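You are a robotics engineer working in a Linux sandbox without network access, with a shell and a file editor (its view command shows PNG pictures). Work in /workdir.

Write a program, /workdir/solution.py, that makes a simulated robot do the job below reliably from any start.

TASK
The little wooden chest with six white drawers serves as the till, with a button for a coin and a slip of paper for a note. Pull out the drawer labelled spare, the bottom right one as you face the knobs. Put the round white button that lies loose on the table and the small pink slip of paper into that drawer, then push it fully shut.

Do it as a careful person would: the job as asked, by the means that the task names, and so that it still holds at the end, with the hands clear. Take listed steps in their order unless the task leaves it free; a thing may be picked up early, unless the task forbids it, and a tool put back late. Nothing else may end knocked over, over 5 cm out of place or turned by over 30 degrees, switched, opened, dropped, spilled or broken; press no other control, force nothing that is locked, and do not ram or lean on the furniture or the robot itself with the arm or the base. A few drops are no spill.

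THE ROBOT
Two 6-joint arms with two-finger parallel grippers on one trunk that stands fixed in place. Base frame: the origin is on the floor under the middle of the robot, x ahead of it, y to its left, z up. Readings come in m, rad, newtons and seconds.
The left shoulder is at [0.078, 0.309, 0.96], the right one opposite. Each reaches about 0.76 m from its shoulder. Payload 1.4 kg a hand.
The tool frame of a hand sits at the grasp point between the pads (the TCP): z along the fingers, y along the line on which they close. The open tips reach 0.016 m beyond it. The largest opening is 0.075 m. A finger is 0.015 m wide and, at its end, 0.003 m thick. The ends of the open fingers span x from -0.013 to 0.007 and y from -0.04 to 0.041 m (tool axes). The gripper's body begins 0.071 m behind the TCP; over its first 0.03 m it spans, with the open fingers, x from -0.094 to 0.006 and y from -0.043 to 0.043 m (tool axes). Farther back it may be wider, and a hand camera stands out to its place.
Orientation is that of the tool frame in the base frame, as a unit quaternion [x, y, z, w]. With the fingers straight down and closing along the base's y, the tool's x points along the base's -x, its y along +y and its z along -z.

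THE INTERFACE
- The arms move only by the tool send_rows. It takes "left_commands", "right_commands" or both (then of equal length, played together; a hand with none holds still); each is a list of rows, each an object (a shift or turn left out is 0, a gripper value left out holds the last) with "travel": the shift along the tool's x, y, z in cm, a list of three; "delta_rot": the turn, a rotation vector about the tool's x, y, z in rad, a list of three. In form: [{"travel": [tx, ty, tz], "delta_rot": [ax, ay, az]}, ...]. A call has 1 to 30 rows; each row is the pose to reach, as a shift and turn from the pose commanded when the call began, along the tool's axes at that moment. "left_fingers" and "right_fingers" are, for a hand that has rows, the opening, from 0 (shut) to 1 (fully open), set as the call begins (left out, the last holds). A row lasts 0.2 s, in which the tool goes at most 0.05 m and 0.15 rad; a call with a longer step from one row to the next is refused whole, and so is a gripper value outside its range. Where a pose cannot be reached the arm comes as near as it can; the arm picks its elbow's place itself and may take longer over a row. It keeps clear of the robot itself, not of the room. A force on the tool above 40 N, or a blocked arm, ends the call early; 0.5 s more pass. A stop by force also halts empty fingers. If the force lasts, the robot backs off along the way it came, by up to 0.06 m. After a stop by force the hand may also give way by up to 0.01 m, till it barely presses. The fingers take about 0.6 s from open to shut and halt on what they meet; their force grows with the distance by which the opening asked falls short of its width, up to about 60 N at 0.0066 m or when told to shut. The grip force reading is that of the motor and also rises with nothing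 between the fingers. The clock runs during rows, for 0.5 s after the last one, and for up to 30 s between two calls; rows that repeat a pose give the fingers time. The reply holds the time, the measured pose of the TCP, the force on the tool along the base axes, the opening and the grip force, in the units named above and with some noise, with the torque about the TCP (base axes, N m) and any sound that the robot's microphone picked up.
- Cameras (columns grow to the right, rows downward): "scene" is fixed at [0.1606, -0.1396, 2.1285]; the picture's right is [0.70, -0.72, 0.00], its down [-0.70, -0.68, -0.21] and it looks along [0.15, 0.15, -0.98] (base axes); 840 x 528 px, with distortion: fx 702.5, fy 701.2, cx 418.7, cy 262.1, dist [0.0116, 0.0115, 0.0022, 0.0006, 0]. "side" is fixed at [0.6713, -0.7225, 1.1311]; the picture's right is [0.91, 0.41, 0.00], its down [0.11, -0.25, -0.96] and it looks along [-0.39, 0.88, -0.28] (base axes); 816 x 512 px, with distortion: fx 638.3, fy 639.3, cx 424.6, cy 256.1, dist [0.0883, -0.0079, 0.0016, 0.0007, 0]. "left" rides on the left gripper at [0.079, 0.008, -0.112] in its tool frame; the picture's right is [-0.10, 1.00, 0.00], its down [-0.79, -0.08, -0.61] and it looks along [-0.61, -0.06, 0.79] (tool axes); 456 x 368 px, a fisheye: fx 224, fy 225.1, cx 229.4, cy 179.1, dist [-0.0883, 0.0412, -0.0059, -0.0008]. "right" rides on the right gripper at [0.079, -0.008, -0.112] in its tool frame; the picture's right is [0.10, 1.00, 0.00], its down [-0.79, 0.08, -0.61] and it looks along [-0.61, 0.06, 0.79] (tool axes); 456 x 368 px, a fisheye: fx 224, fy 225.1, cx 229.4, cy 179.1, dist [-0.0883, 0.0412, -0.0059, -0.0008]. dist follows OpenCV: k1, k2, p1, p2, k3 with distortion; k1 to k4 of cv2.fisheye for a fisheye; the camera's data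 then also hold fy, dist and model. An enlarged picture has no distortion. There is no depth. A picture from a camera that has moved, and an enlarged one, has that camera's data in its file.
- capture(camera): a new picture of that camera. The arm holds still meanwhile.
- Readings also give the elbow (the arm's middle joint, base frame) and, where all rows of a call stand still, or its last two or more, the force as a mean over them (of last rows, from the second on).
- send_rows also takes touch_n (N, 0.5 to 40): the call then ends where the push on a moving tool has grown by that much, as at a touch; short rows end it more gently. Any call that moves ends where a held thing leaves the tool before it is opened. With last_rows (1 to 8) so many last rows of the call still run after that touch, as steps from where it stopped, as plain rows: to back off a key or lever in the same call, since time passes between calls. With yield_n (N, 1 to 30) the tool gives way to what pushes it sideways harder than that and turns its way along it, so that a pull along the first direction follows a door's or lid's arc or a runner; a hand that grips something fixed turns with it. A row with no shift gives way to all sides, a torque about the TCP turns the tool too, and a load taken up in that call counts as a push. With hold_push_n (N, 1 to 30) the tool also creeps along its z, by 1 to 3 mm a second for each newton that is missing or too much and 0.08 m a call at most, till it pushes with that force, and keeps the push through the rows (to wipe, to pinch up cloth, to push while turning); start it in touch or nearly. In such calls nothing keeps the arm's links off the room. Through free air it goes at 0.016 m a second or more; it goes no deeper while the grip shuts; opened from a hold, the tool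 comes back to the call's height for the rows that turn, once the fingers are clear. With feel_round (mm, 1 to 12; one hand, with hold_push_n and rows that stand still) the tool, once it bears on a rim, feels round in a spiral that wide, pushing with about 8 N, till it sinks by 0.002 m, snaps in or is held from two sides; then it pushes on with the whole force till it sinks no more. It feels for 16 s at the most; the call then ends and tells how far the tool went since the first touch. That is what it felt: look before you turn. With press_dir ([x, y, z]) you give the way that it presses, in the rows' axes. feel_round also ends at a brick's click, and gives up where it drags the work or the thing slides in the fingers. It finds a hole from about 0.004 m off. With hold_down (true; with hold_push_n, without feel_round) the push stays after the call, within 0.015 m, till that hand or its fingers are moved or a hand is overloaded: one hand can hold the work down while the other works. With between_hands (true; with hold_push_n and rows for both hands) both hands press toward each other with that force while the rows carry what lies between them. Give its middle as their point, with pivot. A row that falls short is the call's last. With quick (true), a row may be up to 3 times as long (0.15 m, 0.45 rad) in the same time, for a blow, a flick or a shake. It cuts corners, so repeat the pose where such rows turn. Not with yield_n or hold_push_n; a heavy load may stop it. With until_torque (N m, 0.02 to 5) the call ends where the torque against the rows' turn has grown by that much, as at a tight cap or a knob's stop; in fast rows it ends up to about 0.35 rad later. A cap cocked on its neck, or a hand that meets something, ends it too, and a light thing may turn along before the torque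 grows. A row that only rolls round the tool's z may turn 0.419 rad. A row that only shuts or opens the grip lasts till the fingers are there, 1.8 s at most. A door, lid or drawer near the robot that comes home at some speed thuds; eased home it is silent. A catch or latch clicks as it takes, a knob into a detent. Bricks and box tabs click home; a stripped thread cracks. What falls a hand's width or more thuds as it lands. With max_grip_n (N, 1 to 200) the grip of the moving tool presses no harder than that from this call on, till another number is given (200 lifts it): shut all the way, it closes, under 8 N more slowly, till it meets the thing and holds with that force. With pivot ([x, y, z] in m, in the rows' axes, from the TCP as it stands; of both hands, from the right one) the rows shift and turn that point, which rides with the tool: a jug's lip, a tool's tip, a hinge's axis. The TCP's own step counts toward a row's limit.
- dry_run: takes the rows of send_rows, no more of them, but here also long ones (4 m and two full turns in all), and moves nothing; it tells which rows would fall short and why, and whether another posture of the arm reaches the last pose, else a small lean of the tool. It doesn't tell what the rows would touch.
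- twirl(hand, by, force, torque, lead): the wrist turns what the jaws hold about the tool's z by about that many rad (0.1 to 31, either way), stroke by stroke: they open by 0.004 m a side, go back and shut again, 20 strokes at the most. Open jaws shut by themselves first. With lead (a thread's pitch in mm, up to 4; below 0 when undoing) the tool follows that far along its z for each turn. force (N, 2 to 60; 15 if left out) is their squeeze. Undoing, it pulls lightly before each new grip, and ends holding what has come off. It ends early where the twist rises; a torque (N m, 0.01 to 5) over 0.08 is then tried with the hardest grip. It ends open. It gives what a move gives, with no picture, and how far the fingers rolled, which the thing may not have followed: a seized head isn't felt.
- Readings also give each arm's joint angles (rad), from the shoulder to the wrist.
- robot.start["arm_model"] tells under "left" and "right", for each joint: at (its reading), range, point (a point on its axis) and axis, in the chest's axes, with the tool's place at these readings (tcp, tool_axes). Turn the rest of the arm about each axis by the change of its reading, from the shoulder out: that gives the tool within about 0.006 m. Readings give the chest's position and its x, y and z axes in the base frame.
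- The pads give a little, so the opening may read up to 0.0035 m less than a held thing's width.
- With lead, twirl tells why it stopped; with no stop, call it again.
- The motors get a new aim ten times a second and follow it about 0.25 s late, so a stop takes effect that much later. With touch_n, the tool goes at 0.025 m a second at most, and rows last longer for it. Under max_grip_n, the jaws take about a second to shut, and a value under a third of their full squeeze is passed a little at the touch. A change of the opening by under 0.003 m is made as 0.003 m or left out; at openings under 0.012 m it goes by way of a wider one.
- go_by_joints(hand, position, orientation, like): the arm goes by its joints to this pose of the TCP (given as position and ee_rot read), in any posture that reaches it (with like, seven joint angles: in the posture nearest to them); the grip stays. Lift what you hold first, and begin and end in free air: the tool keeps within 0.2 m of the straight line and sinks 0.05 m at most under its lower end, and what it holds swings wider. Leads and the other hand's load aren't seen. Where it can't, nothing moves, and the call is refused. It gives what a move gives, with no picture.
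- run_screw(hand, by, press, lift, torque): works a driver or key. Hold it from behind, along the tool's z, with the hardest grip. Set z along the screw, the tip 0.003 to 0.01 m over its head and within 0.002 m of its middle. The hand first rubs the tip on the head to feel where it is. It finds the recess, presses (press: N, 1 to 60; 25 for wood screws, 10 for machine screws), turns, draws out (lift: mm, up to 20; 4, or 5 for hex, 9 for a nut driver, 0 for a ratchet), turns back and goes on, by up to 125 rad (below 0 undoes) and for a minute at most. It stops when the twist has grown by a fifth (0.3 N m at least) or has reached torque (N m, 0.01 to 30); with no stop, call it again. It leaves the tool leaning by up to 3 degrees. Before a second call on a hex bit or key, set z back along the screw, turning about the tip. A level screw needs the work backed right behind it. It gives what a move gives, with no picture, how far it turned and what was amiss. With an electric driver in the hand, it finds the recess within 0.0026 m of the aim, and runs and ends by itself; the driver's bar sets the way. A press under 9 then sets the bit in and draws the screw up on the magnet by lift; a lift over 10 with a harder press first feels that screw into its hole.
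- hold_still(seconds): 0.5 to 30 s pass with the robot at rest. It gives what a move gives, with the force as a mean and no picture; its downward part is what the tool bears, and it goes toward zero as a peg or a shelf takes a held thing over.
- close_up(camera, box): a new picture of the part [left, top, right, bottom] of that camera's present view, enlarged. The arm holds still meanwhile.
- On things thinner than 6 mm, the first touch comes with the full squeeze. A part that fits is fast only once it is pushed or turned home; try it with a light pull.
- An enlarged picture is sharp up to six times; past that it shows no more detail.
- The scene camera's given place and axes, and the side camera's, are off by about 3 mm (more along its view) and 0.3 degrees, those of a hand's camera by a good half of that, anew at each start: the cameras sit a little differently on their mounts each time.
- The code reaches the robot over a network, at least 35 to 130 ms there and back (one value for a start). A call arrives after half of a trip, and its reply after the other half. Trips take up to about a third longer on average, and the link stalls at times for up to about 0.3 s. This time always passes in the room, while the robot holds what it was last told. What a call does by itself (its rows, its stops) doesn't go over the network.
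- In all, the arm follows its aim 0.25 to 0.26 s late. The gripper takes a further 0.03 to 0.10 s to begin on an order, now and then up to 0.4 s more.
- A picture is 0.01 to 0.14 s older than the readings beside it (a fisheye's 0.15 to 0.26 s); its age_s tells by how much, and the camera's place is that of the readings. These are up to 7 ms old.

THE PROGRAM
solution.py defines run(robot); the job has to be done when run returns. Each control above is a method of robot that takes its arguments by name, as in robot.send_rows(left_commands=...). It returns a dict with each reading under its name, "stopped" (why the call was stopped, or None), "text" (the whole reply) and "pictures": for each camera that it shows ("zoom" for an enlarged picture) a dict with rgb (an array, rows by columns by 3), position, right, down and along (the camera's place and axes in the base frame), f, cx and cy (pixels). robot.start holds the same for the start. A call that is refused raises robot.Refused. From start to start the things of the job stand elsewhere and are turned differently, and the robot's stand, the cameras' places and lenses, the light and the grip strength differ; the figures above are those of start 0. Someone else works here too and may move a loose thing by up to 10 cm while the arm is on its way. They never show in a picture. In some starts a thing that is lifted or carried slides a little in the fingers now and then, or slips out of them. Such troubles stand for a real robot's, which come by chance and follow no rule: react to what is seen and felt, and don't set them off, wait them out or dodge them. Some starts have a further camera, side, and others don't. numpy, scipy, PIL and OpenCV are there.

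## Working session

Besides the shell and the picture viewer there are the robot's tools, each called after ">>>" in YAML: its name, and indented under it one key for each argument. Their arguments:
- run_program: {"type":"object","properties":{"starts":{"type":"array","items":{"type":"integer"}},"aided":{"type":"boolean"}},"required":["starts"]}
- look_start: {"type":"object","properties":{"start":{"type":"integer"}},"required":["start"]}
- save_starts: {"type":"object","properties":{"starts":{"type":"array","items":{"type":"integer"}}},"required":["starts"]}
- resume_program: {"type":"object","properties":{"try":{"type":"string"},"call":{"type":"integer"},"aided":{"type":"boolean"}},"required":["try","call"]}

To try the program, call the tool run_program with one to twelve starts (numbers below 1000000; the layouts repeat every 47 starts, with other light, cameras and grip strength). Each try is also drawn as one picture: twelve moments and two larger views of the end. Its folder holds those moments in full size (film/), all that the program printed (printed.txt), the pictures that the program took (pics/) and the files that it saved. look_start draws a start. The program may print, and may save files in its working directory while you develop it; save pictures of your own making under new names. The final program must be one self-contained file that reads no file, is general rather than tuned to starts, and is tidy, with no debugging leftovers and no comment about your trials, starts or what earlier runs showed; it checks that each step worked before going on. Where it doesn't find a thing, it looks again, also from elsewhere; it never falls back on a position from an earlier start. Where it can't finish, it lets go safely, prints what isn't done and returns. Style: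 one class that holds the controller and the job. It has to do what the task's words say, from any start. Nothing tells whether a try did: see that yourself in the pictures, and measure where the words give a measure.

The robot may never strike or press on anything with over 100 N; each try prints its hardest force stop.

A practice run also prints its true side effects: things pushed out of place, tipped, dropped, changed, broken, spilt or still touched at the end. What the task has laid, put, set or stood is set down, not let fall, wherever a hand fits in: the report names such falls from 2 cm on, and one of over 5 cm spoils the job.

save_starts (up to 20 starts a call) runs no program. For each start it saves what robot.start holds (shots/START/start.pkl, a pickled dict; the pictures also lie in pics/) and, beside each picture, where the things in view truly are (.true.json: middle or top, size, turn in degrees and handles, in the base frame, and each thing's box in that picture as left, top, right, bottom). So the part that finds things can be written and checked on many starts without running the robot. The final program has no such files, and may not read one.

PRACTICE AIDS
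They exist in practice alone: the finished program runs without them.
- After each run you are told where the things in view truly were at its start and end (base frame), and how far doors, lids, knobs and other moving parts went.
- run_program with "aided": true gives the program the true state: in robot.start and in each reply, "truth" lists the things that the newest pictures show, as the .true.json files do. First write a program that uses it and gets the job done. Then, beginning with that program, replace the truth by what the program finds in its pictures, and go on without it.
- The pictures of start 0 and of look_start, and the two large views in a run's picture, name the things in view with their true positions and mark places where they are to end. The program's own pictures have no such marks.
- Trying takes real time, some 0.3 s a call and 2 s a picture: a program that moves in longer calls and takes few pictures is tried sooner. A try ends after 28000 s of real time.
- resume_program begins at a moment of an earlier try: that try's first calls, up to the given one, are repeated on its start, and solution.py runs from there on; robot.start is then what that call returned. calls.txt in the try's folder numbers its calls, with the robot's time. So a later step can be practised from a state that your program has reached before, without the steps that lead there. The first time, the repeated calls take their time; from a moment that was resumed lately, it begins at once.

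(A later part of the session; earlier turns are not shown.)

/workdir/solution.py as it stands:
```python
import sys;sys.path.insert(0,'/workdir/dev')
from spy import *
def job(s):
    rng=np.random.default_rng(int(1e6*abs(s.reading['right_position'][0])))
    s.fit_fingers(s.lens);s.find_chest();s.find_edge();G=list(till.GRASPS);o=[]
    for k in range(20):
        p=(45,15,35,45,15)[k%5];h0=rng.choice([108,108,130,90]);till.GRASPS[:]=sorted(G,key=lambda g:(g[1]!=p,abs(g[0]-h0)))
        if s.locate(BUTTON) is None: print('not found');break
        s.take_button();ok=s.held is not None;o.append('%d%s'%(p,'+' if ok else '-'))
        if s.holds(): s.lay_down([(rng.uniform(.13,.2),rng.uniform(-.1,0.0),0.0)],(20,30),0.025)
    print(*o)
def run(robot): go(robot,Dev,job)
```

```bash
cd /workdir && sed -n 860,1300p dev/till.py
```

```text
    def look_from(self, view):
        """Go to a view, with the fingers out of the way. True if it is within reach and the chest shows from there."""
        goal = hand_pose(*view)
        if not self.within_reach([goal], 0.0):
            return False
        if not np.allclose(self.pose(), goal, atol=0.02):
            self.travel(goal, MAX_OPENING)
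        return self.take_bearings()

    # ------------------------------------------------------------ finding things

    def find_chest(self):
        if self.reading["left_position"][1] < 0.38:
            self.swing_aside("left", (0.27, 0.45))
        for _ in range(2):
            for camera in ("scene", "side"):
                if camera in self.robot.start["pictures"]:
                    score, *place = chest_in_picture(self.capture(camera))
                    self.reset_calibration(*place)
                    if score > 0.45 and all([self.look_from(view) for view in CHEST_VIEWS]):
                        return
            self.swing_aside("right", (0.27, -0.35))
        self.state = None
        raise RuntimeError("the chest was not found")

    def find_edge(self):
        """The table's edge is the one line that shows at the same place from two viewpoints."""
        clearness = []
        for view in EDGE_VIEWS:
            self.look_from(view)
            places, clear = self.measure_edge(self.capture("right"), 0.08, -0.21, -0.1)
            clearness.append(cv2.GaussianBlur(clear, (0, 0), 3).ravel())
        self.edge = places[np.prod(clearness, 0).argmax()]

    def search(self, thing):
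        """Where the thing is on the table. If that is not known, look from one place after another."""
        patches = [((-0.3, self.edge - 0.03), (0.4, 0.2))]
        if thing == STANDING:  # Its outline changes with the direction from which it is seen.
            patches = [((x, y), (x + 0.13, y + 0.13)) for x in np.arange(0.3, -0.35, -0.08)
                       for y in np.linspace(self.edge, 0.0, 3)]
        for view in TABLE_VIEWS:
            if self.spots[thing] is not None:
                break
            self.look_from(view)
            picture = self.capture("right")
            for patch in patches:
                spot = self.match_thing(thing, picture, *patch, 0.0, 0.002, np.arange(0, 180, 15), 0.72)
                if spot is not None and self.spots[thing] is None:
                    self.spots[thing] = self.look_at(thing, spot)
        return self.spots[thing]

    def locate(self, thing):
        """Where the thing lies flat on the table, or None. A button that stands on its rim is pushed over."""
        for _ in range(8):
            if self.spots[STANDING] is not None:
                self.push_button_over()
            elif self.search(thing) is not None or thing == SLIP or self.search(STANDING) is None:
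                break
        return self.spots[thing]

    def in_drawer(self, thing):
        for view in INSIDE_VIEWS:
            if not self.look_from(view):
                continue
            low, high = (-INNER_HALF - 0.003, -self.drawn), (INNER_HALF + 0.003, CASE_HI[1] - self.drawn)
            picture = self.zoom([(x, y, FLOOR_Z) for x in (low[0], high[0]) for y in (low[1], high[1])], 5)
            if self.match_thing(thing, picture, low, high, FLOOR_Z, 0.001, np.arange(0, 180, 6), 0.72) is not None:
                return True
        return False

    def check_drawer(self):
        """Measure how far the drawer stands out, which the hand may have changed, and the chest's place with it."""
        self.seen_shut = False
        self.chest_may_have_moved()
        for view in FRONT_VIEWS:
            drawn = self.measure_drawer() if self.look_from(view) else None
            if drawn is not None:
                self.drawn = float(drawn) if drawn > 0.0012 else 0.0
                self.seen_shut = self.drawn == 0
                return
        raise RuntimeError("the drawer cannot be seen")

    # ------------------------------------------------------------ working the drawer

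    def pull_drawer(self):
        for _ in range(4):
            if self.drawn > DRAWN_OUT - 0.004:
                return
            knob, out = KNOB - Y * self.drawn, -Y * (DRAWN_OUT - self.drawn)
            grasps = (hand_pose(knob, heading, pitch, 90) for pitch in (70, 66, 62, 58) for heading in (120, 130, 110))
            ways = (approach(shifted(grasp, 0.004 * grasp[:3, 2]), 0.035) for grasp in grasps)
            way = next((way for way in ways if self.within_reach(way + [shifted(pose, out) for pose in way])), None)
            if way is None:
                raise RuntimeError("the knob is out of reach")
            self.travel(way[0], 0.026)
            self.face_chest()
            self.settle(way[1])
            self.glide(way[2], 0.005)
            self.settle(way[2])
            self.grip(0.0, max_grip_n=25)
            if self.opening() > 0.008:
                goal = shifted(self.pose(), out)
                self.glide(shifted(goal, 0.012 * Y), 0.008)
                self.glide(goal, 0.004)
                self.drawn, self.seen_shut = DRAWN_OUT, False
            self.grip(0.026)
            self.relax(-0.03 * way[2][:3, 2])
            self.check_drawer()
        if self.drawn <= DRAWN_OUT - 0.004:
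            raise RuntimeError("the drawer does not come out")

    def shut_drawer(self):
        """Ease the drawer home with the shut fingertips on its face, beside the knob."""
        for beyond in (0.001, 0.002, 0.003, 0.005):
            if self.drawn == 0:
                return
            pushes = (hand_pose((0.031, FACE_Y, 0.03), heading, pitch, 90)
                      for pitch in (62, 55) for heading in (105, 115))
            homes = (shifted(push, Y * (FACE_Y - carry(push, hand_points(0.0))[:, 1].max())) for push in pushes)
            ways = ([shifted(home, -Y * (self.drawn + 0.02)), home] for home in homes)
            way = next((way for way in ways if self.within_reach(way)), None)
            if way is None:
                raise RuntimeError("the drawer's face is out of reach")
            self.travel(way[0], 0.0)
            self.face_chest()
            self.settle(way[0], 0.002)
            for offset, step in ((-0.025, 0.008), (-0.01, 0.003), (beyond, 0.0004), (beyond, 0.0004)):
                if offset > -self.drawn - 0.01 and self.glide(shifted(way[1], offset * Y), step):
                    break
            self.drawn = 0.0
            self.glide(shifted(way[1], (0.0, -0.035, 0.01)), 0.008)
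            self.check_drawer()
        if self.drawn:
            raise RuntimeError("the drawer does not shut")

    # ------------------------------------------------------------ sliding things over the table

    def come_over(self, thing, way, opening):
        """Go to the start of a way to the thing and look at it again. Returns the shift that the way
        needs, or None where the thing is no longer there."""
        spot = self.spots[thing]
        self.travel(way[0], opening)
        self.take_bearings()
        if not self.shows(thing, spot):
            return np.zeros(3)
        self.spots[thing] = seen = self.look_at(thing, spot)
        if seen is None and thing == BUTTON:
            self.spots[STANDING] = self.look_at(STANDING, spot)
        if seen is None or np.linalg.norm((seen - spot)[:2]) > 0.008:
            return None
        return np.r_[(seen - spot)[:2], 0.0]

    def slip_paths(self, ends):
        """Paths from the slip to one of these ends that keep away from the button."""
        start, button = self.spots[SLIP][:2], self.spots[BUTTON]
        lane = [(start[0] + 0.03, -0.085), (0.09, -0.085)] if start[0] < 0.06 else [(start[0] + 0.04, start[1])]
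        paths = [spaced([start, *via, end], 0.018) for end in ends for via in ([], lane)]
        return [path for path in paths if button is None or np.linalg.norm(path - button[:2], axis=1).min() > APART]

    def slide(self, thing, paths, off_middle=0.0, twist=0.0):
        """Press the fingertips on the thing, off its middle along its length, and draw it along one of the
        paths, turning it by twist (degrees). False where the hand has no room for any of them."""
        spot = self.spots[thing]
        opening, depth = (0.014, 0.004) if thing == SLIP else (0.0, 0.006)
        stances = UPRIGHT + (SLANTED + LEANING if thing == SLIP else LEANING + SLANTED)

        def way_for(path, heading, pitch, lean):
            turns = np.linspace(0, twist, len(path))
            angles = spot[2] + np.radians(turns)
            points = path + off_middle * np.c_[np.cos(angles), np.sin(angles)]
            poses = [touch_pose((*point, RIM_Z[thing]), heading + by - twist / 2, pitch, lean)
                     for point, by in zip(points, turns)]
            return approach(poses[0]) + poses[1:]

        way = self.roomiest((way_for(path, heading, *stance) for stance in stances for heading in HEADINGS
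                             for path in paths[:4]), opening, 0.012, 0.0)
        if way is None:
            return False
        shift = self.come_over(thing, way, opening)
        if shift is None:
            return True
        self.touch_down(shifted(way[2], shift), depth)
        legs, onward = through(way[2:], 0.02, 0.15), unit((way[-1] - way[2])[:3, 3] * (1, 1, 0))
        for count, pose in enumerate(legs + [way[-1]] * 3):
            if count >= len(legs) and onward @ (carry(pose, TIP) - self.tips()) < 0.003:
                break
            press = self.tips()[2] - carry(self.strain(), TIP)[2]
            if self.glide(shifted(pose, Z * (self.tips()[2] - carry(pose, TIP)[2] + press - depth)), 0.006):
                break
        moved = carry(self.pose() @ inverse(shifted(way[2], shift)), (*self.spots[thing][:2], 0.0))
        self.relax(0.02 * Z)
        self.travel(shifted(way[-1], (way[0] - way[2])[:3, 3] + 0.02 * Z))
        self.take_bearings()
        self.spots[thing] = self.look_at(thing, moved)
        return True

    def draw_button_out(self):
        """Slide the button away from the chest, where it lies too close for a grip."""
        spot = self.spots[BUTTON][:2]
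        away = unit(spot - np.clip(spot, CASE_LO[:2], CASE_HI[:2]))
        knob = min(((x, KNOB[1]) for x in COLUMNS), key=lambda knob: np.linalg.norm(spot - knob))
        start = spot + 0.003 * unit(away + unit(spot - knob))
        end = start + 0.04 * away + (0.0, -0.035 * abs(away[0]))
        return end[1] > self.edge + 0.02 and self.slide(BUTTON, [spaced([start, end], 0.018)])

    def push_button_over(self):
        """Lay the standing button flat by a slow push on its face, toward the free table where there is a
        choice. The fingers stand square to it, so that it cannot turn aside and roll."""
        x, y, angle = self.spots[STANDING]
        point, toward = np.array([x, y, 0.012]), turn(Z * angle) @ Y
        toward *= np.copysign(1, toward[:2] @ (BUTTON_RESTS[1] - point[:2]))
        headings = [heading for heading in HEADINGS if (heading - np.degrees(angle) + 8) % 90 < 16]
        offsets = ((-0.028, 0.035), (-0.028, 0.0), (0.002, 0.0), (0.002, 0.035))
        pushes = ((touch_pose(point, heading, *stance), side * toward)
                  for side in (1, -1) for stance in UPRIGHT + SLANTED + LEANING for heading in headings)
        way = self.roomiest((approach(pose, 0.045)[:1] + [shifted(pose, far * ahead + up * Z) for far, up in offsets]
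                             for pose, ahead in pushes), 0.012, 0.012, 0.003)
        if way is not None:
            shift = self.come_over(STANDING, way, 0.012)
            if shift is None:
                return
            self.glide(shifted(way[1], shift))
            self.settle(shifted(way[2], shift), 0.002)
            self.follow([shifted(pose, shift) for pose in way[3:]], step=0.004)
        self.spots[STANDING] = None

    # ------------------------------------------------------------ taking and laying down

    def way_to_button(self, drawn):
        """The way to a grip on the button's rim, with the fingertips' lowest edge near its middle."""
        grasps = (shifted(touch_pose((*self.spots[BUTTON][:2], 0.0), heading, pitch),
                          turn(Z * np.radians(heading)) @ X * np.interp(pitch, (25, 45), (-0.0035, 0.0005)))
                  for heading, pitch in GRASPS)
        return self.roomiest(map(approach, grasps), 0.036, 0.014, 0.008, chest_boxes(drawn))

    def holds(self):
        """Whether the thing that the hand took is still between the fingers."""
        if self.held is not None and self.opening() <= LEAST_GRIP[self.held]:
            print(f"The hand has lost the {self.held}; looking for it.")
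            self.set_held()
        return self.held is not None

    def set_held(self, thing=None, load=()):
        """Note what the hand holds, with points on it in tool axes."""
        self.held, self.load = thing, np.reshape(load, (-1, 3))

    def take_button(self):
        """One try at picking up the button. False where the hand has no room for it."""
        way = self.way_to_button(self.drawn)
        if way is None:
            return self.draw_button_out()
        shift = self.come_over(BUTTON, way, 0.036)
        if shift is None:
            return True
        self.touch_down(shifted(way[2], shift), 0.006)
        self.grip(0.0, max_grip_n=20)
        if LEAST_GRIP[BUTTON] < self.opening() < 0.025:
            rim = np.c_[flat_outline(BUTTON, 0)[0] + carry(way[2], TIP)[:2], np.zeros(24)]
            self.set_held(BUTTON, carry(inverse(way[2]), rim))
        else:
            self.grip(0.036)
        self.spots[BUTTON] = None
        self.relax((way[0] - way[2])[:3, 3])
        return True

    def take_slip(self):
        """One step toward holding the slip: it is slid out over the table's edge, and then taken by
        its faces. False where the hand has no room for it."""
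        x, y, angle = self.spots[SLIP]
        askew = 90 - np.degrees(angle)
        if abs(x - STATION_X) > 0.025 or abs(askew) > 20 or self.edge + SLIP_HALF[0] - y < OVERHANG - 0.004:
            twist = np.clip(askew, -45, 45) * (abs(askew) > 8)
            end = (STATION_X, self.edge + (SLIP_HALF[0] - OVERHANG if abs(askew - twist) < 12 else 0.05))
            return self.slide(SLIP, self.slip_paths([end]), 0.008, twist)
        tips = np.array([x - (y - self.edge + 0.01) / np.tan(angle), self.edge - 0.0025, 0.004])
        grasps = (hand_pose(tips, 90, pitch, 90) for pitch in (72, 68, 64, 60, 55))
        ways = ([shifted(grasp, (0, -0.035, 0.025)), shifted(grasp, -0.03 * Y), grasp] for grasp in grasps)
        way = next((way for way in ways if self.within_reach(way)), None)
        if way is None:
            return False
        self.travel(way[0], 0.032)
        self.take_bearings()
        self.settle(way[1])
        self.glide(shifted(way[2], -0.004 * Y), 0.006)
        self.settle(way[2])
        self.grip(0.0, max_grip_n=30)
        self.spots[SLIP] = None
        juts = y + SLIP_HALF[0] - tips[1]
        self.set_held(SLIP, [TIP + (side, 0.0, along * juts)
                             for side in (-0.016, 0.0, 0.016) for along in (0.1, 0.5, 1.0)])
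        self.relax(np.array([0.0, -0.005, 0.04]))
        return True

    def lay_down(self, places, pitches, rise):
        """Carry the held thing to the roomiest of these places, lower it by rise till it touches, and let go.
        False where the thing was lost on the way."""
        wide = 0.027 if self.held == BUTTON else 0.01
        ends = [release_pose(self.held, place, pitch) for pitch in pitches for place in np.array(places)]
        way = self.roomiest(([shifted(end, np.array([0, -back, rise]) * k / 5) for k in range(5, -1, -1)]
                             for end in ends for back in (0.0, 0.01, 0.02)), wide, 0.02, 0.0)
        if way is None:
            raise RuntimeError(f"the hand has no room to lay the {self.held} down")
        for _ in range(3):
            self.travel(way[0])
            if not self.holds():
                return False
            if self.clearance(way, wide) < 0.02:
                self.face_chest()
            self.settle(way[0])
            laid = not any(self.glide(pose, 0.006) for pose in (way[2], way[4], way[5])) and self.holds()
            if laid:
                self.grip(wide)
                self.set_held()
            for pose in (way[3], way[0]):
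                if pose[2, 3] > self.pose()[2, 3]:
                    self.glide(pose, 0.008)
            if not self.holds():
                return laid
        raise RuntimeError(f"the hand is blocked on its way with the {self.held}")

    def lay_aside(self):
        """Lay what the hand holds on a free part of the table."""
        if self.holds():
            others = [spot[:2] for spot in self.spots.values() if spot is not None]
            free = [rest for rest in BUTTON_RESTS if all(np.linalg.norm(rest - other) > APART for other in others)]
            self.lay_down([(*rest, 0.0) for rest in free], (20, 30), 0.025)

    # ------------------------------------------------------------ the job

    def button_is_handy(self):
        """Whether the button lies clear of the open drawer, where fairly upright fingers get a deep grip on it."""
        x, y, _ = self.spots[BUTTON]
        way = self.way_to_button(DRAWN_OUT) if abs(x) > FACE_HALF + 0.06 or y > 0.02 else None
        return way is not None and -way[-1][2, 2] > np.cos(np.radians(30))

    def lay_out(self):
        """Before the drawer is in the way, bring the things to where the hand gets at them once it is open."""
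        for _ in range(10):
            button, slip = (None if thing in self.stowed else self.locate(thing) for thing in (BUTTON, SLIP))
            slip_far = slip is not None and (slip[0] < 0.11 or slip[1] > -0.02)
            paths = self.slip_paths(SLIP_RESTS) if slip_far else None
            awkward = button is not None and (paths == [] or not self.button_is_handy())
            if awkward and self.take_button():
                self.lay_aside()
            elif not (paths and any(self.slide(SLIP, paths, off_middle) for off_middle in (0.008, -0.014))):
                return

    def stow(self, thing):
        """Get the thing from the table into the open drawer, and see that it lies there. One that does not
        show there counts as stowed only if it was laid on the drawer's floor and is nowhere on the table."""
        if thing == BUTTON:
            take, pitches, rise = self.take_button, (20, 25, 30, 35), 0.055
            places = [(0.0, y, FLOOR_Z) for y in np.arange(-0.066, -0.04, 0.002)]
        else:
            take, pitches, rise = self.take_slip, (25, 32), 0.07
            places = [(x, y, FLOOR_Z) for y in np.arange(-0.06, -0.03, 0.003) for x in (0.018, 0.01)]
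        laid = False
        for _ in range(10):
            if self.locate(thing) is None or not take():
                break
            if self.holds():
                laid = self.lay_down(places, pitches, rise)
                if self.in_drawer(thing):
                    self.stowed.add(thing)
                    return
        if self.spots[thing] is None and (laid or self.in_drawer(thing)):
            self.stowed.add(thing)

    def do_round(self):
        if self.state is None:
            self.find_chest()
            self.check_drawer()
        if len(self.stowed) < 2:
            self.find_edge()
            self.lay_out()
            self.pull_drawer()
        for thing in (BUTTON, SLIP):
            if thing not in self.stowed:
                self.stow(thing)
        self.shut_drawer()
        self.look_from(CHEST_VIEWS[1])

    def let_go(self):
        """Draw the hand back, set down what it may hold, and forget where things were. False if it stays stuck."""
        for _ in range(3):
            try:
                if self.state is not None:
                    if not self.holds():
                        self.grip(min(self.opening() + 0.012, MAX_OPENING))
                    self.glide(approach(self.pose(), 0.03)[0], 0.01)
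                    self.lay_aside()
                    self.look_from(CHEST_VIEWS[1])
                self.state, self.spots = None, dict.fromkeys(RIM_Z)
                return True
            except self.troubles as trouble:
                print(f"Stopped while letting go: {trouble}")
        return False

    def undone(self):
        missing = [f"the {thing} is not in the drawer" for thing in (BUTTON, SLIP) if thing not in self.stowed]
        return missing if self.seen_shut else missing + ["the drawer is not shut"]

    def work(self):
        self.fit_fingers(self.lens)
        for _ in range(4):
            try:
                self.do_round()
            except self.troubles as trouble:
                print(f"Stopped: {trouble}")
                if not self.let_go():
                    break
            if not self.undone():
                print("Done: the button and the slip are in the drawer, and it is shut.")
                return
        print(f"Not done: {'; '.join(self.undone())}.")


def run(robot):
    Till(robot).work()
```

```bash
cd /workdir && awk 'length>120{print FILENAME": "FNR": "length}' dev/till.py; python -m pyflakes dev/till.py 2>&1 | head; python - <<'E'
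import ast,re
src=open('dev/till.py').read()
t=ast.parse(src)
names=set()
for n in ast.walk(t):
    if isinstance(n,ast.FunctionDef): names.add(n.name)
for n in t.body:
    if isinstance(n,ast.Assign):
        for x in ast.walk(n.targets[0]):
            if isinstance(x,ast.Name): names.add(x.id)
for n in sorted(names):
    c=len(re.findall(r'\b'+n+r'\b',src))
    if c<2: print('unused',n)
E
grep -n "open(\|import \|truth\|savefig\|imwrite" dev/till.py; cp dev/till.py dev/till_v9.py; cp dev/till.py solution.py; md5sum solution.py dev/till.py; cat dev/res.py
```

```text
python3.13: No module named pyflakes
unused __init__
unused run
7:import functools
8:import itertools
10:import cv2
11:import numpy as np
12:from scipy.spatial.transform import Rotation
7973d29486b6a4216d86ec335d912b09  solution.py
7973d29486b6a4216d86ec335d912b09  dev/till.py
# summary of a run_program call from the dev traces: res.py 015
import sys,glob,re
for d in sorted(glob.glob(f'/workdir/runs/{sys.argv[1]}_*')):
    T=open(d+'/trace.txt').read().split('\n');m=[int(100*float(l.split()[-1])) for l in T if l.split()[:1]==['match_chest']]
    ev=[]
    for l in T:
        w=l.split()
        if w[:1]==['!']: ev.append('!'+l.split('[')[1][:40])
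        elif w[:1]==['>'] and w[1] not in('find_edge','lay_out'): ev.append({'find_chest':'F','pull_drawer':'P','shut_drawer':'S','take_button':'b','take_slip':'s','lay_down':'L','in_drawer':'?','push_button_over':'TIP','slide':'~'+''.join(w[2:3])[:1]}[w[1]])
        elif w[:1]==['measure_drawer']: ev.append('d'+(w[2] if w[2]=='None' else '%.1f'%(1000*float(w[2]))))
        elif w[:1]==['look_at'] and '-> None' in l: ev.append('x')
        elif w[:1]==['in_drawer'] and w[3]=='False': ev.append('NO')
    print(d.split('_')[-1],*ev,'| low:',[x for x in m if 0<x<65])
```

>>> run_program:
  starts: [3009,3011,3019,3022,3029,3031,3034,3041,3045,3048,3054,3013]
  aided: false

```text
start 3009: the program ran to its end; ended at 295 s after 215 calls; force stops 0; side effects: none; picture: runs/042_start3009/film.png
truly, at the start (base frame, m): spare drawer middle [0.459, 0.1, 0.782], slid to 0.0 (shut 0.0, open 0.095); button middle [0.436, -0.005, 0.762], turned 5.0 degrees; pink offcut of collage paper middle [0.276, 0.106, 0.761], its own corners [[0.276, 0.077, 0.76], [0.301, 0.12, 0.76], [0.275, 0.135, 0.76], [0.25, 0.092, 0.76]], 100% lying open; buds drawer middle [0.312, 0.247, 0.838], slid to 0.0 (shut 0.0, open 0.095); blossoms drawer middle [0.386, 0.174, 0.838], slid to 0.0 (shut 0.0, open 0.095); trim chest middle [0.4, 0.187, 0.819], turned -45.0 degrees; glue sticks drawer middle [0.312, 0.247, 0.782], slid to 0.0 (shut 0.0, open 0.095); cameos drawer middle [0.386, 0.174, 0.782], slid to 0.0 (shut 0.0, open 0.095); buttons drawer middle [0.459, 0.1, 0.838], slid to 0.0 (shut 0.0, open 0.095); pearl-trimmed dress form middle [0.581, 0.385, 0.872], turned -57.0 degrees; peach-rose dress form middle [0.504, 0.431, 0.779], turned -38.0 degrees;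 kraft paper sheet middle [0.534, 0.45, 0.761], its own corners [[0.218, 0.468, 0.76], [0.564, 0.123, 0.76], [0.861, 0.421, 0.76], [0.516, 0.766, 0.76]], 100% lying open; white paper rose middle [0.627, 0.089, 0.772], turned -180.0 degrees; white paper rose middle [0.661, 0.123, 0.772], turned -126.0 degrees; green rose tray middle [0.661, 0.088, 0.767], turned -45.0 degrees; white paper rose middle [0.66, 0.054, 0.772], turned -82.0 degrees
truly, at the end (base frame, m): spare drawer middle [0.46, 0.1, 0.782], slid to -0.0 (shut 0.0, open 0.095); button middle [0.46, 0.1, 0.773], turned -38.0 degrees; pink offcut of collage paper middle [0.474, 0.098, 0.774], its own corners [[0.468, 0.069, 0.771], [0.501, 0.106, 0.771], [0.48, 0.126, 0.774], [0.446, 0.089, 0.776]], 100% lying open; buttons drawer middle [0.459, 0.1, 0.838], slid to 0.0 (shut 0.0, open 0.095); buds drawer middle [0.312, 0.247, 0.838], slid to 0.0 (shut 0.0, open 0.095); blossoms drawer middle [0.386, 0.174, 0.838], slid to 0.0 (shut 0.0, open 0.095); papered torso middle [0.171, 0.588, 0.766], turned -45.0 degrees; brown offcut of collage paper middle [0.283, 0.615, 0.761], its own corners [[0.263, 0.594, 0.76], [0.311, 0.608, 0.76], [0.302, 0.637, 0.76], [0.255, 0.622, 0.76]], 100% lying open; glue sticks drawer middle [0.312, 0.247, 0.782], slid to 0.0 (shut 0.0, open 0.095); white paper rose middle [0.627, 0.089, 0.772], turned -180.0 degrees; trim chest middle [0.4, 0.187, 0.819], turned -45.0 degrees; white paper rose middle [0.66, 0.054, 0.772], turned -82.0 degrees; cameos drawer middle [0.386, 0.174, 0.782], slid to 0.0 (shut 0.0, open 0.095); peach-rose dress form middle [0.504, 0.431, 0.779], turned -38.0 degrees; green rose tray middle [0.661, 0.088, 0.767], turned -45.0 degrees; pearl flourish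 middle [0.23, 0.682, 0.762], turned -45.0 degrees
truly, parts that move: spare drawer slides from 0 (shut) to 95 (open) mm: 0 at the start, 0 to 95 on the way, -0 at the end; buds drawer slides from 0 (shut) to 95 (open) mm: 0 at the start, 0 to 0 on the way, 0 at the end; blossoms drawer slides from 0 (shut) to 95 (open) mm: 0 at the start, 0 to 0 on the way, 0 at the end; glue sticks drawer slides from 0 (shut) to 95 (open) mm: 0 at the start, 0 to 0 on the way, 0 at the end; cameos drawer slides from 0 (shut) to 95 (open) mm: 0 at the start, 0 to 0 on the way, 0 at the end; buttons drawer slides from 0 (shut) to 95 (open) mm: 0 at the start, 0 to 0 on the way, 0 at the end
Done: the button and the slip are in the drawer, and it is shut.

start 3011: the program ran to its end; ended at 269 s after 203 calls; force stops 0; side effects: none; picture: runs/042_start3011/film.png
truly, at the start (base frame, m): spare drawer middle [0.459, 0.03, 0.782], slid to 0.0 (shut 0.0, open 0.095); button middle [0.317, -0.1, 0.762], turned 160.0 degrees; pink offcut of collage paper middle [0.276, 0.035, 0.761], its own corners [[0.276, 0.006, 0.76], [0.301, 0.05, 0.76], [0.275, 0.065, 0.76], [0.25, 0.021, 0.76]], 100% lying open; brown offcut of collage paper middle [0.283, 0.545, 0.761], its own corners [[0.263, 0.523, 0.76], [0.311, 0.538, 0.76], [0.302, 0.566, 0.76], [0.254, 0.552, 0.76]], 100% lying open; papered torso middle [0.171, 0.517, 0.766], turned -45.0 degrees; buttons drawer middle [0.459, 0.03, 0.838], slid to 0.0 (shut 0.0, open 0.095); buds drawer middle [0.312, 0.177, 0.838], slid to 0.0 (shut 0.0, open 0.095); pearl flourish middle [0.23, 0.611, 0.762], turned -45.0 degrees; blossoms drawer middle [0.386, 0.103, 0.838], slid to 0.0 (shut 0.0, open 0.095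); white torso middle [0.118, 0.57, 0.766], turned -45.0 degrees; pearl flourish middle [0.201, 0.64, 0.762], turned -45.0 degrees; peach-rose dress form middle [0.503, 0.361, 0.779], turned -38.0 degrees; glue sticks drawer middle [0.312, 0.177, 0.782], slid to 0.0 (shut 0.0, open 0.095); flourish card middle [0.187, 0.654, 0.76], turned -45.0 degrees; pearl-trimmed dress form middle [0.581, 0.315, 0.872], turned -57.0 degrees; trim chest middle [0.399, 0.117, 0.819], turned -45.0 degrees
truly, at the end (base frame, m): spare drawer middle [0.46, 0.03, 0.782], slid to -0.0 (shut 0.0, open 0.095); button middle [0.46, 0.031, 0.773], turned 122.0 degrees; pink offcut of collage paper middle [0.472, 0.029, 0.774], its own corners [[0.466, 0.001, 0.773], [0.5, 0.036, 0.771], [0.479, 0.057, 0.774], [0.444, 0.021, 0.776]], 100% lying open; buttons drawer middle [0.459, 0.03, 0.838], slid to 0.0002 (shut 0.0, open 0.095); brown offcut of collage paper middle [0.283, 0.545, 0.761], its own corners [[0.263, 0.523, 0.76], [0.311, 0.538, 0.76], [0.302, 0.566, 0.76], [0.254, 0.552, 0.76]], 100% lying open; papered torso middle [0.171, 0.517, 0.766], turned -45.0 degrees; blossoms drawer middle [0.386, 0.103, 0.838], slid to 0.0001 (shut 0.0, open 0.095); buds drawer middle [0.312, 0.177, 0.838], slid to 0.0001 (shut 0.0, open 0.095); pearl flourish middle [0.23, 0.611, 0.762], turned -45.0 degrees; trim chest middle [0.4, 0.117, 0.819], turned -45.0 degrees; white paper rose middle [0.627, 0.018, 0.772], turned -180.0 degrees; cameos drawer middle [0.386, 0.103, 0.782], slid to 0.0 (shut 0.0, open 0.095); white paper rose middle [0.66, -0.016, 0.772], turned -82.0 degrees; white torso middle [0.118, 0.57, 0.766], turned -45.0 degrees; pearl flourish middle [0.201, 0.64, 0.762],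 turned -45.0 degrees; peach-rose dress form middle [0.503, 0.361, 0.779], turned -38.0 degrees
truly, parts that move: spare drawer slides from 0 (shut) to 95 (open) mm: 0 at the start, 0 to 95 on the way, -0 at the end; buttons drawer slides from 0 (shut) to 95 (open) mm: 0 at the start, 0 to 0.2 on the way, 0.2 at the end; buds drawer slides from 0 (shut) to 95 (open) mm: 0 at the start, 0 to 0.1 on the way, 0.1 at the end; blossoms drawer slides from 0 (shut) to 95 (open) mm: 0 at the start, 0 to 0.1 on the way, 0.1 at the end; glue sticks drawer slides from 0 (shut) to 95 (open) mm: 0 at the start, 0 to 0 on the way, 0 at the end; cameos drawer slides from 0 (shut) to 95 (open) mm: 0 at the start, 0 to 0 on the way, 0 at the end
Done: the button and the slip are in the drawer, and it is shut.

start 3019: the program ran to its end; ended at 298 s after 231 calls; force stops 0; side effects: none; picture: runs/042_start3019/film.png
truly, at the start (base frame, m): spare drawer middle [0.495, 0.065, 0.782], slid to 0.0 (shut 0.0, open 0.095); button middle [0.433, 0.027, 0.762], turned -133.0 degrees; pink offcut of collage paper middle [0.311, 0.071, 0.761], its own corners [[0.312, 0.042, 0.76], [0.337, 0.085, 0.76], [0.311, 0.1, 0.76], [0.286, 0.057, 0.76]], 100% lying open; buds drawer middle [0.348, 0.212, 0.838], slid to 0.0 (shut 0.0, open 0.095); blossoms drawer middle [0.421, 0.138, 0.838], slid to 0.0 (shut 0.0, open 0.095); trim chest middle [0.435, 0.152, 0.819], turned -45.0 degrees; glue sticks drawer middle [0.348, 0.212, 0.782], slid to 0.0 (shut 0.0, open 0.095); cameos drawer middle [0.421, 0.138, 0.782], slid to 0.0 (shut 0.0, open 0.095); buttons drawer middle [0.495, 0.065, 0.838], slid to 0.0 (shut 0.0, open 0.095); pearl-trimmed dress form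 middle [0.616, 0.35, 0.872], turned -57.0 degrees; peach-rose dress form middle [0.539, 0.396, 0.779], turned -38.0 degrees; white paper rose middle [0.662, 0.053, 0.772], turned -180.0 degrees; kraft paper sheet middle [0.57, 0.414, 0.761], its own corners [[0.253, 0.433, 0.76], [0.599, 0.087, 0.76], [0.896, 0.385, 0.76], [0.552, 0.73, 0.76]], 100% lying open
truly, at the end (base frame, m): spare drawer middle [0.495, 0.065, 0.782], slid to 0.0 (shut 0.0, open 0.095); button middle [0.495, 0.066, 0.773], turned -161.0 degrees; pink offcut of collage paper middle [0.508, 0.065, 0.774], its own corners [[0.502, 0.037, 0.773], [0.536, 0.072, 0.771], [0.515, 0.093, 0.774], [0.48, 0.057, 0.776]], 100% lying open; buttons drawer middle [0.495, 0.065, 0.838], slid to 0.0 (shut 0.0, open 0.095); papered torso middle [0.206, 0.553, 0.766], turned -45.0 degrees; blossoms drawer middle [0.421, 0.138, 0.838], slid to 0.0 (shut 0.0, open 0.095); brown offcut of collage paper middle [0.318, 0.58, 0.761], its own corners [[0.299, 0.558, 0.76], [0.346, 0.573, 0.76], [0.338, 0.601, 0.76], [0.29, 0.587, 0.76]], 100% lying open; buds drawer middle [0.348, 0.212, 0.838], slid to 0.0 (shut 0.0, open 0.095); trim chest middle [0.435, 0.152, 0.819], turned -45.0 degrees; white paper rose middle [0.662, 0.053, 0.772], turned -180.0 degrees; cameos drawer middle [0.421, 0.138, 0.782], slid to 0.0 (shut 0.0, open 0.095); white paper rose middle [0.696, 0.019, 0.772], turned -82.0 degrees; white torso middle [0.153, 0.606, 0.766], turned -45.0 degrees; pearl flourish middle [0.266, 0.646, 0.762], turned -45.0 degrees; glue sticks drawer middle [0.348, 0.212, 0.782], slid to 0.0 (shut 0.0, open 0.095); green rose tray middle [0.697, 0.053, 0.767], turned -45.0 degrees
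truly, parts that move: spare drawer slides from 0 (shut) to 95 (open) mm: 0 at the start, 0 to 95 on the way, 0 at the end; buds drawer slides from 0 (shut) to 95 (open) mm: 0 at the start, 0 to 0 on the way, 0 at the end; blossoms drawer slides from 0 (shut) to 95 (open) mm: 0 at the start, 0 to 0 on the way, 0 at the end; glue sticks drawer slides from 0 (shut) to 95 (open) mm: 0 at the start, 0 to 0 on the way, 0 at the end; cameos drawer slides from 0 (shut) to 95 (open) mm: 0 at the start, 0 to 0 on the way, 0 at the end; buttons drawer slides from 0 (shut) to 95 (open) mm: 0 at the start, 0 to 0 on the way, 0 at the end
Done: the button and the slip are in the drawer, and it is shut.

start 3022: the program ran to its end; ended at 316 s after 245 calls; force stops 0; side effects: none; picture: runs/042_start3022/film.png
truly, at the start (base frame, m): spare drawer middle [0.495, 0.065, 0.782], slid to 0.0 (shut 0.0, open 0.095); button middle [0.487, -0.044, 0.762], turned -171.0 degrees; pink offcut of collage paper middle [0.311, 0.071, 0.761], its own corners [[0.312, 0.042, 0.76], [0.337, 0.085, 0.76], [0.311, 0.1, 0.76], [0.286, 0.057, 0.76]], 100% lying open; buds drawer middle [0.348, 0.212, 0.838], slid to 0.0 (shut 0.0, open 0.095); blossoms drawer middle [0.421, 0.139, 0.838], slid to 0.0 (shut 0.0, open 0.095); trim chest middle [0.435, 0.152, 0.819], turned -45.0 degrees; glue sticks drawer middle [0.348, 0.212, 0.782], slid to 0.0 (shut 0.0, open 0.095); cameos drawer middle [0.421, 0.139, 0.782], slid to 0.0 (shut 0.0, open 0.095); buttons drawer middle [0.495, 0.065, 0.838], slid to 0.0 (shut 0.0, open 0.095); pearl-trimmed dress form middle [0.616, 0.35, 0.872], turned -57.0 degrees; peach-rose dress form middle [0.539, 0.396, 0.779], turned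 -38.0 degrees; white paper rose middle [0.662, 0.054, 0.772], turned -180.0 degrees
truly, at the end (base frame, m): spare drawer middle [0.495, 0.065, 0.782], slid to 0.0 (shut 0.0, open 0.095); button middle [0.497, 0.069, 0.773], turned 149.0 degrees; pink offcut of collage paper middle [0.499, 0.062, 0.774], its own corners [[0.502, 0.091, 0.774], [0.472, 0.052, 0.773], [0.495, 0.034, 0.771], [0.526, 0.073, 0.774]], 100% lying open; buttons drawer middle [0.495, 0.065, 0.838], slid to 0.0001 (shut 0.0, open 0.095); papered torso middle [0.206, 0.553, 0.766], turned -45.0 degrees; brown offcut of collage paper middle [0.318, 0.58, 0.761], its own corners [[0.298, 0.558, 0.76], [0.346, 0.573, 0.76], [0.337, 0.602, 0.76], [0.29, 0.587, 0.76]], 100% lying open; blossoms drawer middle [0.421, 0.139, 0.838], slid to 0.0 (shut 0.0, open 0.095); buds drawer middle [0.348, 0.212, 0.838], slid to 0.0 (shut 0.0, open 0.095); trim chest middle [0.435, 0.152, 0.819], turned -45.0 degrees; white paper rose middle [0.662, 0.054, 0.772], turned -180.0 degrees; cameos drawer middle [0.421, 0.139, 0.782], slid to 0.0 (shut 0.0, open 0.095); white torso middle [0.153, 0.606, 0.766], turned -45.0 degrees; white paper rose middle [0.696, 0.019, 0.772], turned -82.0 degrees; pearl flourish middle [0.265, 0.647, 0.762], turned -45.0 degrees; green rose tray middle [0.696, 0.053, 0.767], turned -45.0 degrees; pearl flourish middle [0.236, 0.676, 0.762], turned -45.0 degrees
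truly, parts that move: spare drawer slides from 0 (shut) to 95 (open) mm: 0 at the start, 0 to 95 on the way, 0 at the end; buds drawer slides from 0 (shut) to 95 (open) mm: 0 at the start, 0 to 0 on the way, 0 at the end; blossoms drawer slides from 0 (shut) to 95 (open) mm: 0 at the start, 0 to 0 on the way, 0 at the end; glue sticks drawer slides from 0 (shut) to 95 (open) mm: 0 at the start, 0 to 0 on the way, 0 at the end; cameos drawer slides from 0 (shut) to 95 (open) mm: 0 at the start, 0 to 0 on the way, 0 at the end; buttons drawer slides from 0 (shut) to 95 (open) mm: 0 at the start, 0 to 0.1 on the way, 0.1 at the end
The hand has lost the slip; looking for it.
Done: the button and the slip are in the drawer, and it is shut.

start 3029: the program ran to its end; ended at 301 s after 218 calls; force stops 0; side effects: none; picture: runs/042_start3029/film.png
truly, at the start (base frame, m): spare drawer middle [0.495, 0.065, 0.782], slid to 0.0 (shut 0.0, open 0.095); button middle [0.583, 0.019, 0.762], turned -64.0 degrees; pink offcut of collage paper middle [0.311, 0.071, 0.761], its own corners [[0.312, 0.042, 0.76], [0.337, 0.085, 0.76], [0.311, 0.1, 0.76], [0.286, 0.057, 0.76]], 100% lying open; buds drawer middle [0.348, 0.212, 0.838], slid to 0.0 (shut 0.0, open 0.095); blossoms drawer middle [0.421, 0.139, 0.838], slid to 0.0 (shut 0.0, open 0.095); glue sticks drawer middle [0.348, 0.212, 0.782], slid to 0.0 (shut 0.0, open 0.095); trim chest middle [0.435, 0.152, 0.819], turned -45.0 degrees; cameos drawer middle [0.421, 0.139, 0.782], slid to 0.0 (shut 0.0, open 0.095); buttons drawer middle [0.495, 0.065, 0.838], slid to 0.0 (shut 0.0, open 0.095); pearl-trimmed dress form middle [0.616, 0.35, 0.872], turned -57.0 degrees; peach-rose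 dress form middle [0.539, 0.396, 0.779], turned -38.0 degrees; kraft paper sheet middle [0.569, 0.415, 0.761], its own corners [[0.253, 0.433, 0.76], [0.599, 0.088, 0.76], [0.896, 0.386, 0.76], [0.551, 0.73, 0.76]], 100% lying open
truly, at the end (base frame, m): spare drawer middle [0.495, 0.065, 0.782], slid to 0.0 (shut 0.0, open 0.095); button middle [0.49, 0.063, 0.773], turned -104.0 degrees; pink offcut of collage paper middle [0.504, 0.065, 0.774], its own corners [[0.498, 0.037, 0.774], [0.532, 0.074, 0.771], [0.509, 0.094, 0.772], [0.476, 0.057, 0.776]], 100% lying open; buttons drawer middle [0.495, 0.065, 0.838], slid to 0.0 (shut 0.0, open 0.095); papered torso middle [0.206, 0.553, 0.766], turned -45.0 degrees; brown offcut of collage paper middle [0.318, 0.58, 0.761], its own corners [[0.298, 0.558, 0.76], [0.346, 0.573, 0.76], [0.337, 0.602, 0.76], [0.29, 0.587, 0.76]], 100% lying open; blossoms drawer middle [0.421, 0.139, 0.838], slid to 0.0 (shut 0.0, open 0.095); buds drawer middle [0.348, 0.212, 0.838], slid to 0.0 (shut 0.0, open 0.095); white paper rose middle [0.662, 0.054, 0.772], turned -180.0 degrees; trim chest middle [0.435, 0.152, 0.819], turned -45.0 degrees; white torso middle [0.153, 0.606, 0.766], turned -45.0 degrees; cameos drawer middle [0.421, 0.139, 0.782], slid to 0.0 (shut 0.0, open 0.095); white paper rose middle [0.696, 0.019, 0.772], turned -82.0 degrees; pearl flourish middle [0.265, 0.647, 0.762], turned -45.0 degrees; green rose tray middle [0.696, 0.053, 0.767], turned -45.0 degrees; pearl flourish middle [0.236, 0.676, 0.762], turned -45.0 degrees
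truly, parts that move: spare drawer slides from 0 (shut) to 95 (open) mm: 0 at the start, 0 to 95 on the way, 0 at the end; buds drawer slides from 0 (shut) to 95 (open) mm: 0 at the start, 0 to 0 on the way, 0 at the end; blossoms drawer slides from 0 (shut) to 95 (open) mm: 0 at the start, 0 to 0 on the way, 0 at the end; glue sticks drawer slides from 0 (shut) to 95 (open) mm: 0 at the start, 0 to 0 on the way, 0 at the end; cameos drawer slides from 0 (shut) to 95 (open) mm: 0 at the start, 0 to 0 on the way, 0 at the end; buttons drawer slides from 0 (shut) to 95 (open) mm: 0 at the start, 0 to 0 on the way, 0 at the end
Done: the button and the slip are in the drawer, and it is shut.

start 3031: the program ran to its end; ended at 264 s after 205 calls; force stops 0; side effects: none; picture: runs/042_start3031/film.png
truly, at the start (base frame, m): spare drawer middle [0.459, 0.03, 0.782], slid to 0.0 (shut 0.0, open 0.095); button middle [0.448, -0.093, 0.762], turned -169.0 degrees; pink offcut of collage paper middle [0.276, 0.035, 0.761], its own corners [[0.276, 0.006, 0.76], [0.301, 0.05, 0.76], [0.275, 0.065, 0.76], [0.25, 0.021, 0.76]], 100% lying open; buds drawer middle [0.312, 0.177, 0.838], slid to 0.0 (shut 0.0, open 0.095); blossoms drawer middle [0.386, 0.103, 0.838], slid to 0.0 (shut 0.0, open 0.095); trim chest middle [0.399, 0.117, 0.819], turned -45.0 degrees; glue sticks drawer middle [0.312, 0.177, 0.782], slid to 0.0 (shut 0.0, open 0.095); cameos drawer middle [0.386, 0.103, 0.782], slid to 0.0 (shut 0.0, open 0.095); buttons drawer middle [0.459, 0.03, 0.838], slid to 0.0 (shut 0.0, open 0.095); pearl-trimmed dress form middle [0.581, 0.315, 0.872], turned -57.0 degrees; peach-rose dress form middle [0.503, 0.361, 0.779], turned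 -38.0 degrees; white paper rose middle [0.627, 0.018, 0.772], turned -180.0 degrees; kraft paper sheet middle [0.534, 0.379, 0.761], its own corners [[0.218, 0.398, 0.76], [0.564, 0.052, 0.76], [0.861, 0.35, 0.76], [0.516, 0.695, 0.76]], 100% lying open; white paper rose middle [0.661, 0.053, 0.772], turned -126.0 degrees; green rose tray middle [0.661, 0.018, 0.767], turned -45.0 degrees; white paper rose middle [0.66, -0.016, 0.772], turned -82.0 degrees
truly, at the end (base frame, m): spare drawer middle [0.46, 0.03, 0.782], slid to 0.0 (shut 0.0, open 0.095); button middle [0.46, 0.031, 0.773], turned 153.0 degrees; pink offcut of collage paper middle [0.474, 0.028, 0.774], its own corners [[0.467, 0.0, 0.773], [0.502, 0.035, 0.771], [0.482, 0.056, 0.774], [0.446, 0.021, 0.776]], 100% lying open; buttons drawer middle [0.46, 0.03, 0.838], slid to 0.0 (shut 0.0, open 0.095); brown offcut of collage paper middle [0.283, 0.545, 0.761], its own corners [[0.263, 0.523, 0.76], [0.311, 0.538, 0.76], [0.302, 0.566, 0.76], [0.254, 0.552, 0.76]], 100% lying open; papered torso middle [0.171, 0.517, 0.766], turned -45.0 degrees; blossoms drawer middle [0.386, 0.103, 0.838], slid to 0.0 (shut 0.0, open 0.095); pearl flourish middle [0.23, 0.611, 0.762], turned -45.0 degrees; white paper rose middle [0.627, 0.018, 0.772], turned -180.0 degrees; white torso middle [0.118, 0.57, 0.766], turned -45.0 degrees; trim chest middle [0.399, 0.117, 0.819], turned -45.0 degrees; cameos drawer middle [0.386, 0.103, 0.782], slid to 0.0 (shut 0.0, open 0.095); white paper rose middle [0.66, -0.016, 0.772], turned -82.0 degrees; flourish card middle [0.187, 0.654, 0.76], turned -45.0 degrees; buds drawer middle [0.312, 0.177, 0.838], slid to 0.0 (shut 0.0, open 0.095); green rose tray middle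 [0.661, 0.018, 0.767], turned -45.0 degrees
truly, parts that move: spare drawer slides from 0 (shut) to 95 (open) mm: 0 at the start, 0 to 95 on the way, 0 at the end; buds drawer slides from 0 (shut) to 95 (open) mm: 0 at the start, 0 to 0 on the way, 0 at the end; blossoms drawer slides from 0 (shut) to 95 (open) mm: 0 at the start, 0 to 0 on the way, 0 at the end; glue sticks drawer slides from 0 (shut) to 95 (open) mm: 0 at the start, 0 to 0 on the way, 0 at the end; cameos drawer slides from 0 (shut) to 95 (open) mm: 0 at the start, 0 to 0 on the way, 0 at the end; buttons drawer slides from 0 (shut) to 95 (open) mm: 0 at the start, 0 to 0 on the way, 0 at the end
Done: the button and the slip are in the drawer, and it is shut.

start 3034: the program ran to its end; ended at 265 s after 196 calls; force stops 0; side effects: none; picture: runs/042_start3034/film.png
truly, at the start (base frame, m): spare drawer middle [0.459, 0.03, 0.782], slid to 0.0 (shut 0.0, open 0.095); button middle [0.539, -0.028, 0.762], turned -75.0 degrees; pink offcut of collage paper middle [0.276, 0.035, 0.761], its own corners [[0.276, 0.006, 0.76], [0.301, 0.05, 0.76], [0.275, 0.065, 0.76], [0.25, 0.021, 0.76]], 100% lying open; buds drawer middle [0.312, 0.177, 0.838], slid to 0.0 (shut 0.0, open 0.095); blossoms drawer middle [0.386, 0.103, 0.838], slid to 0.0 (shut 0.0, open 0.095); trim chest middle [0.399, 0.117, 0.819], turned -45.0 degrees; glue sticks drawer middle [0.312, 0.177, 0.782], slid to 0.0 (shut 0.0, open 0.095); cameos drawer middle [0.386, 0.103, 0.782], slid to 0.0 (shut 0.0, open 0.095); buttons drawer middle [0.459, 0.03, 0.838], slid to 0.0 (shut 0.0, open 0.095); pearl-trimmed dress form middle [0.581, 0.315, 0.872], turned -57.0 degrees; white paper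 rose middle [0.627, 0.018, 0.772], turned -180.0 degrees; peach-rose dress form middle [0.503, 0.361, 0.779], turned -38.0 degrees; white paper rose middle [0.66, -0.016, 0.772], turned -82.0 degrees
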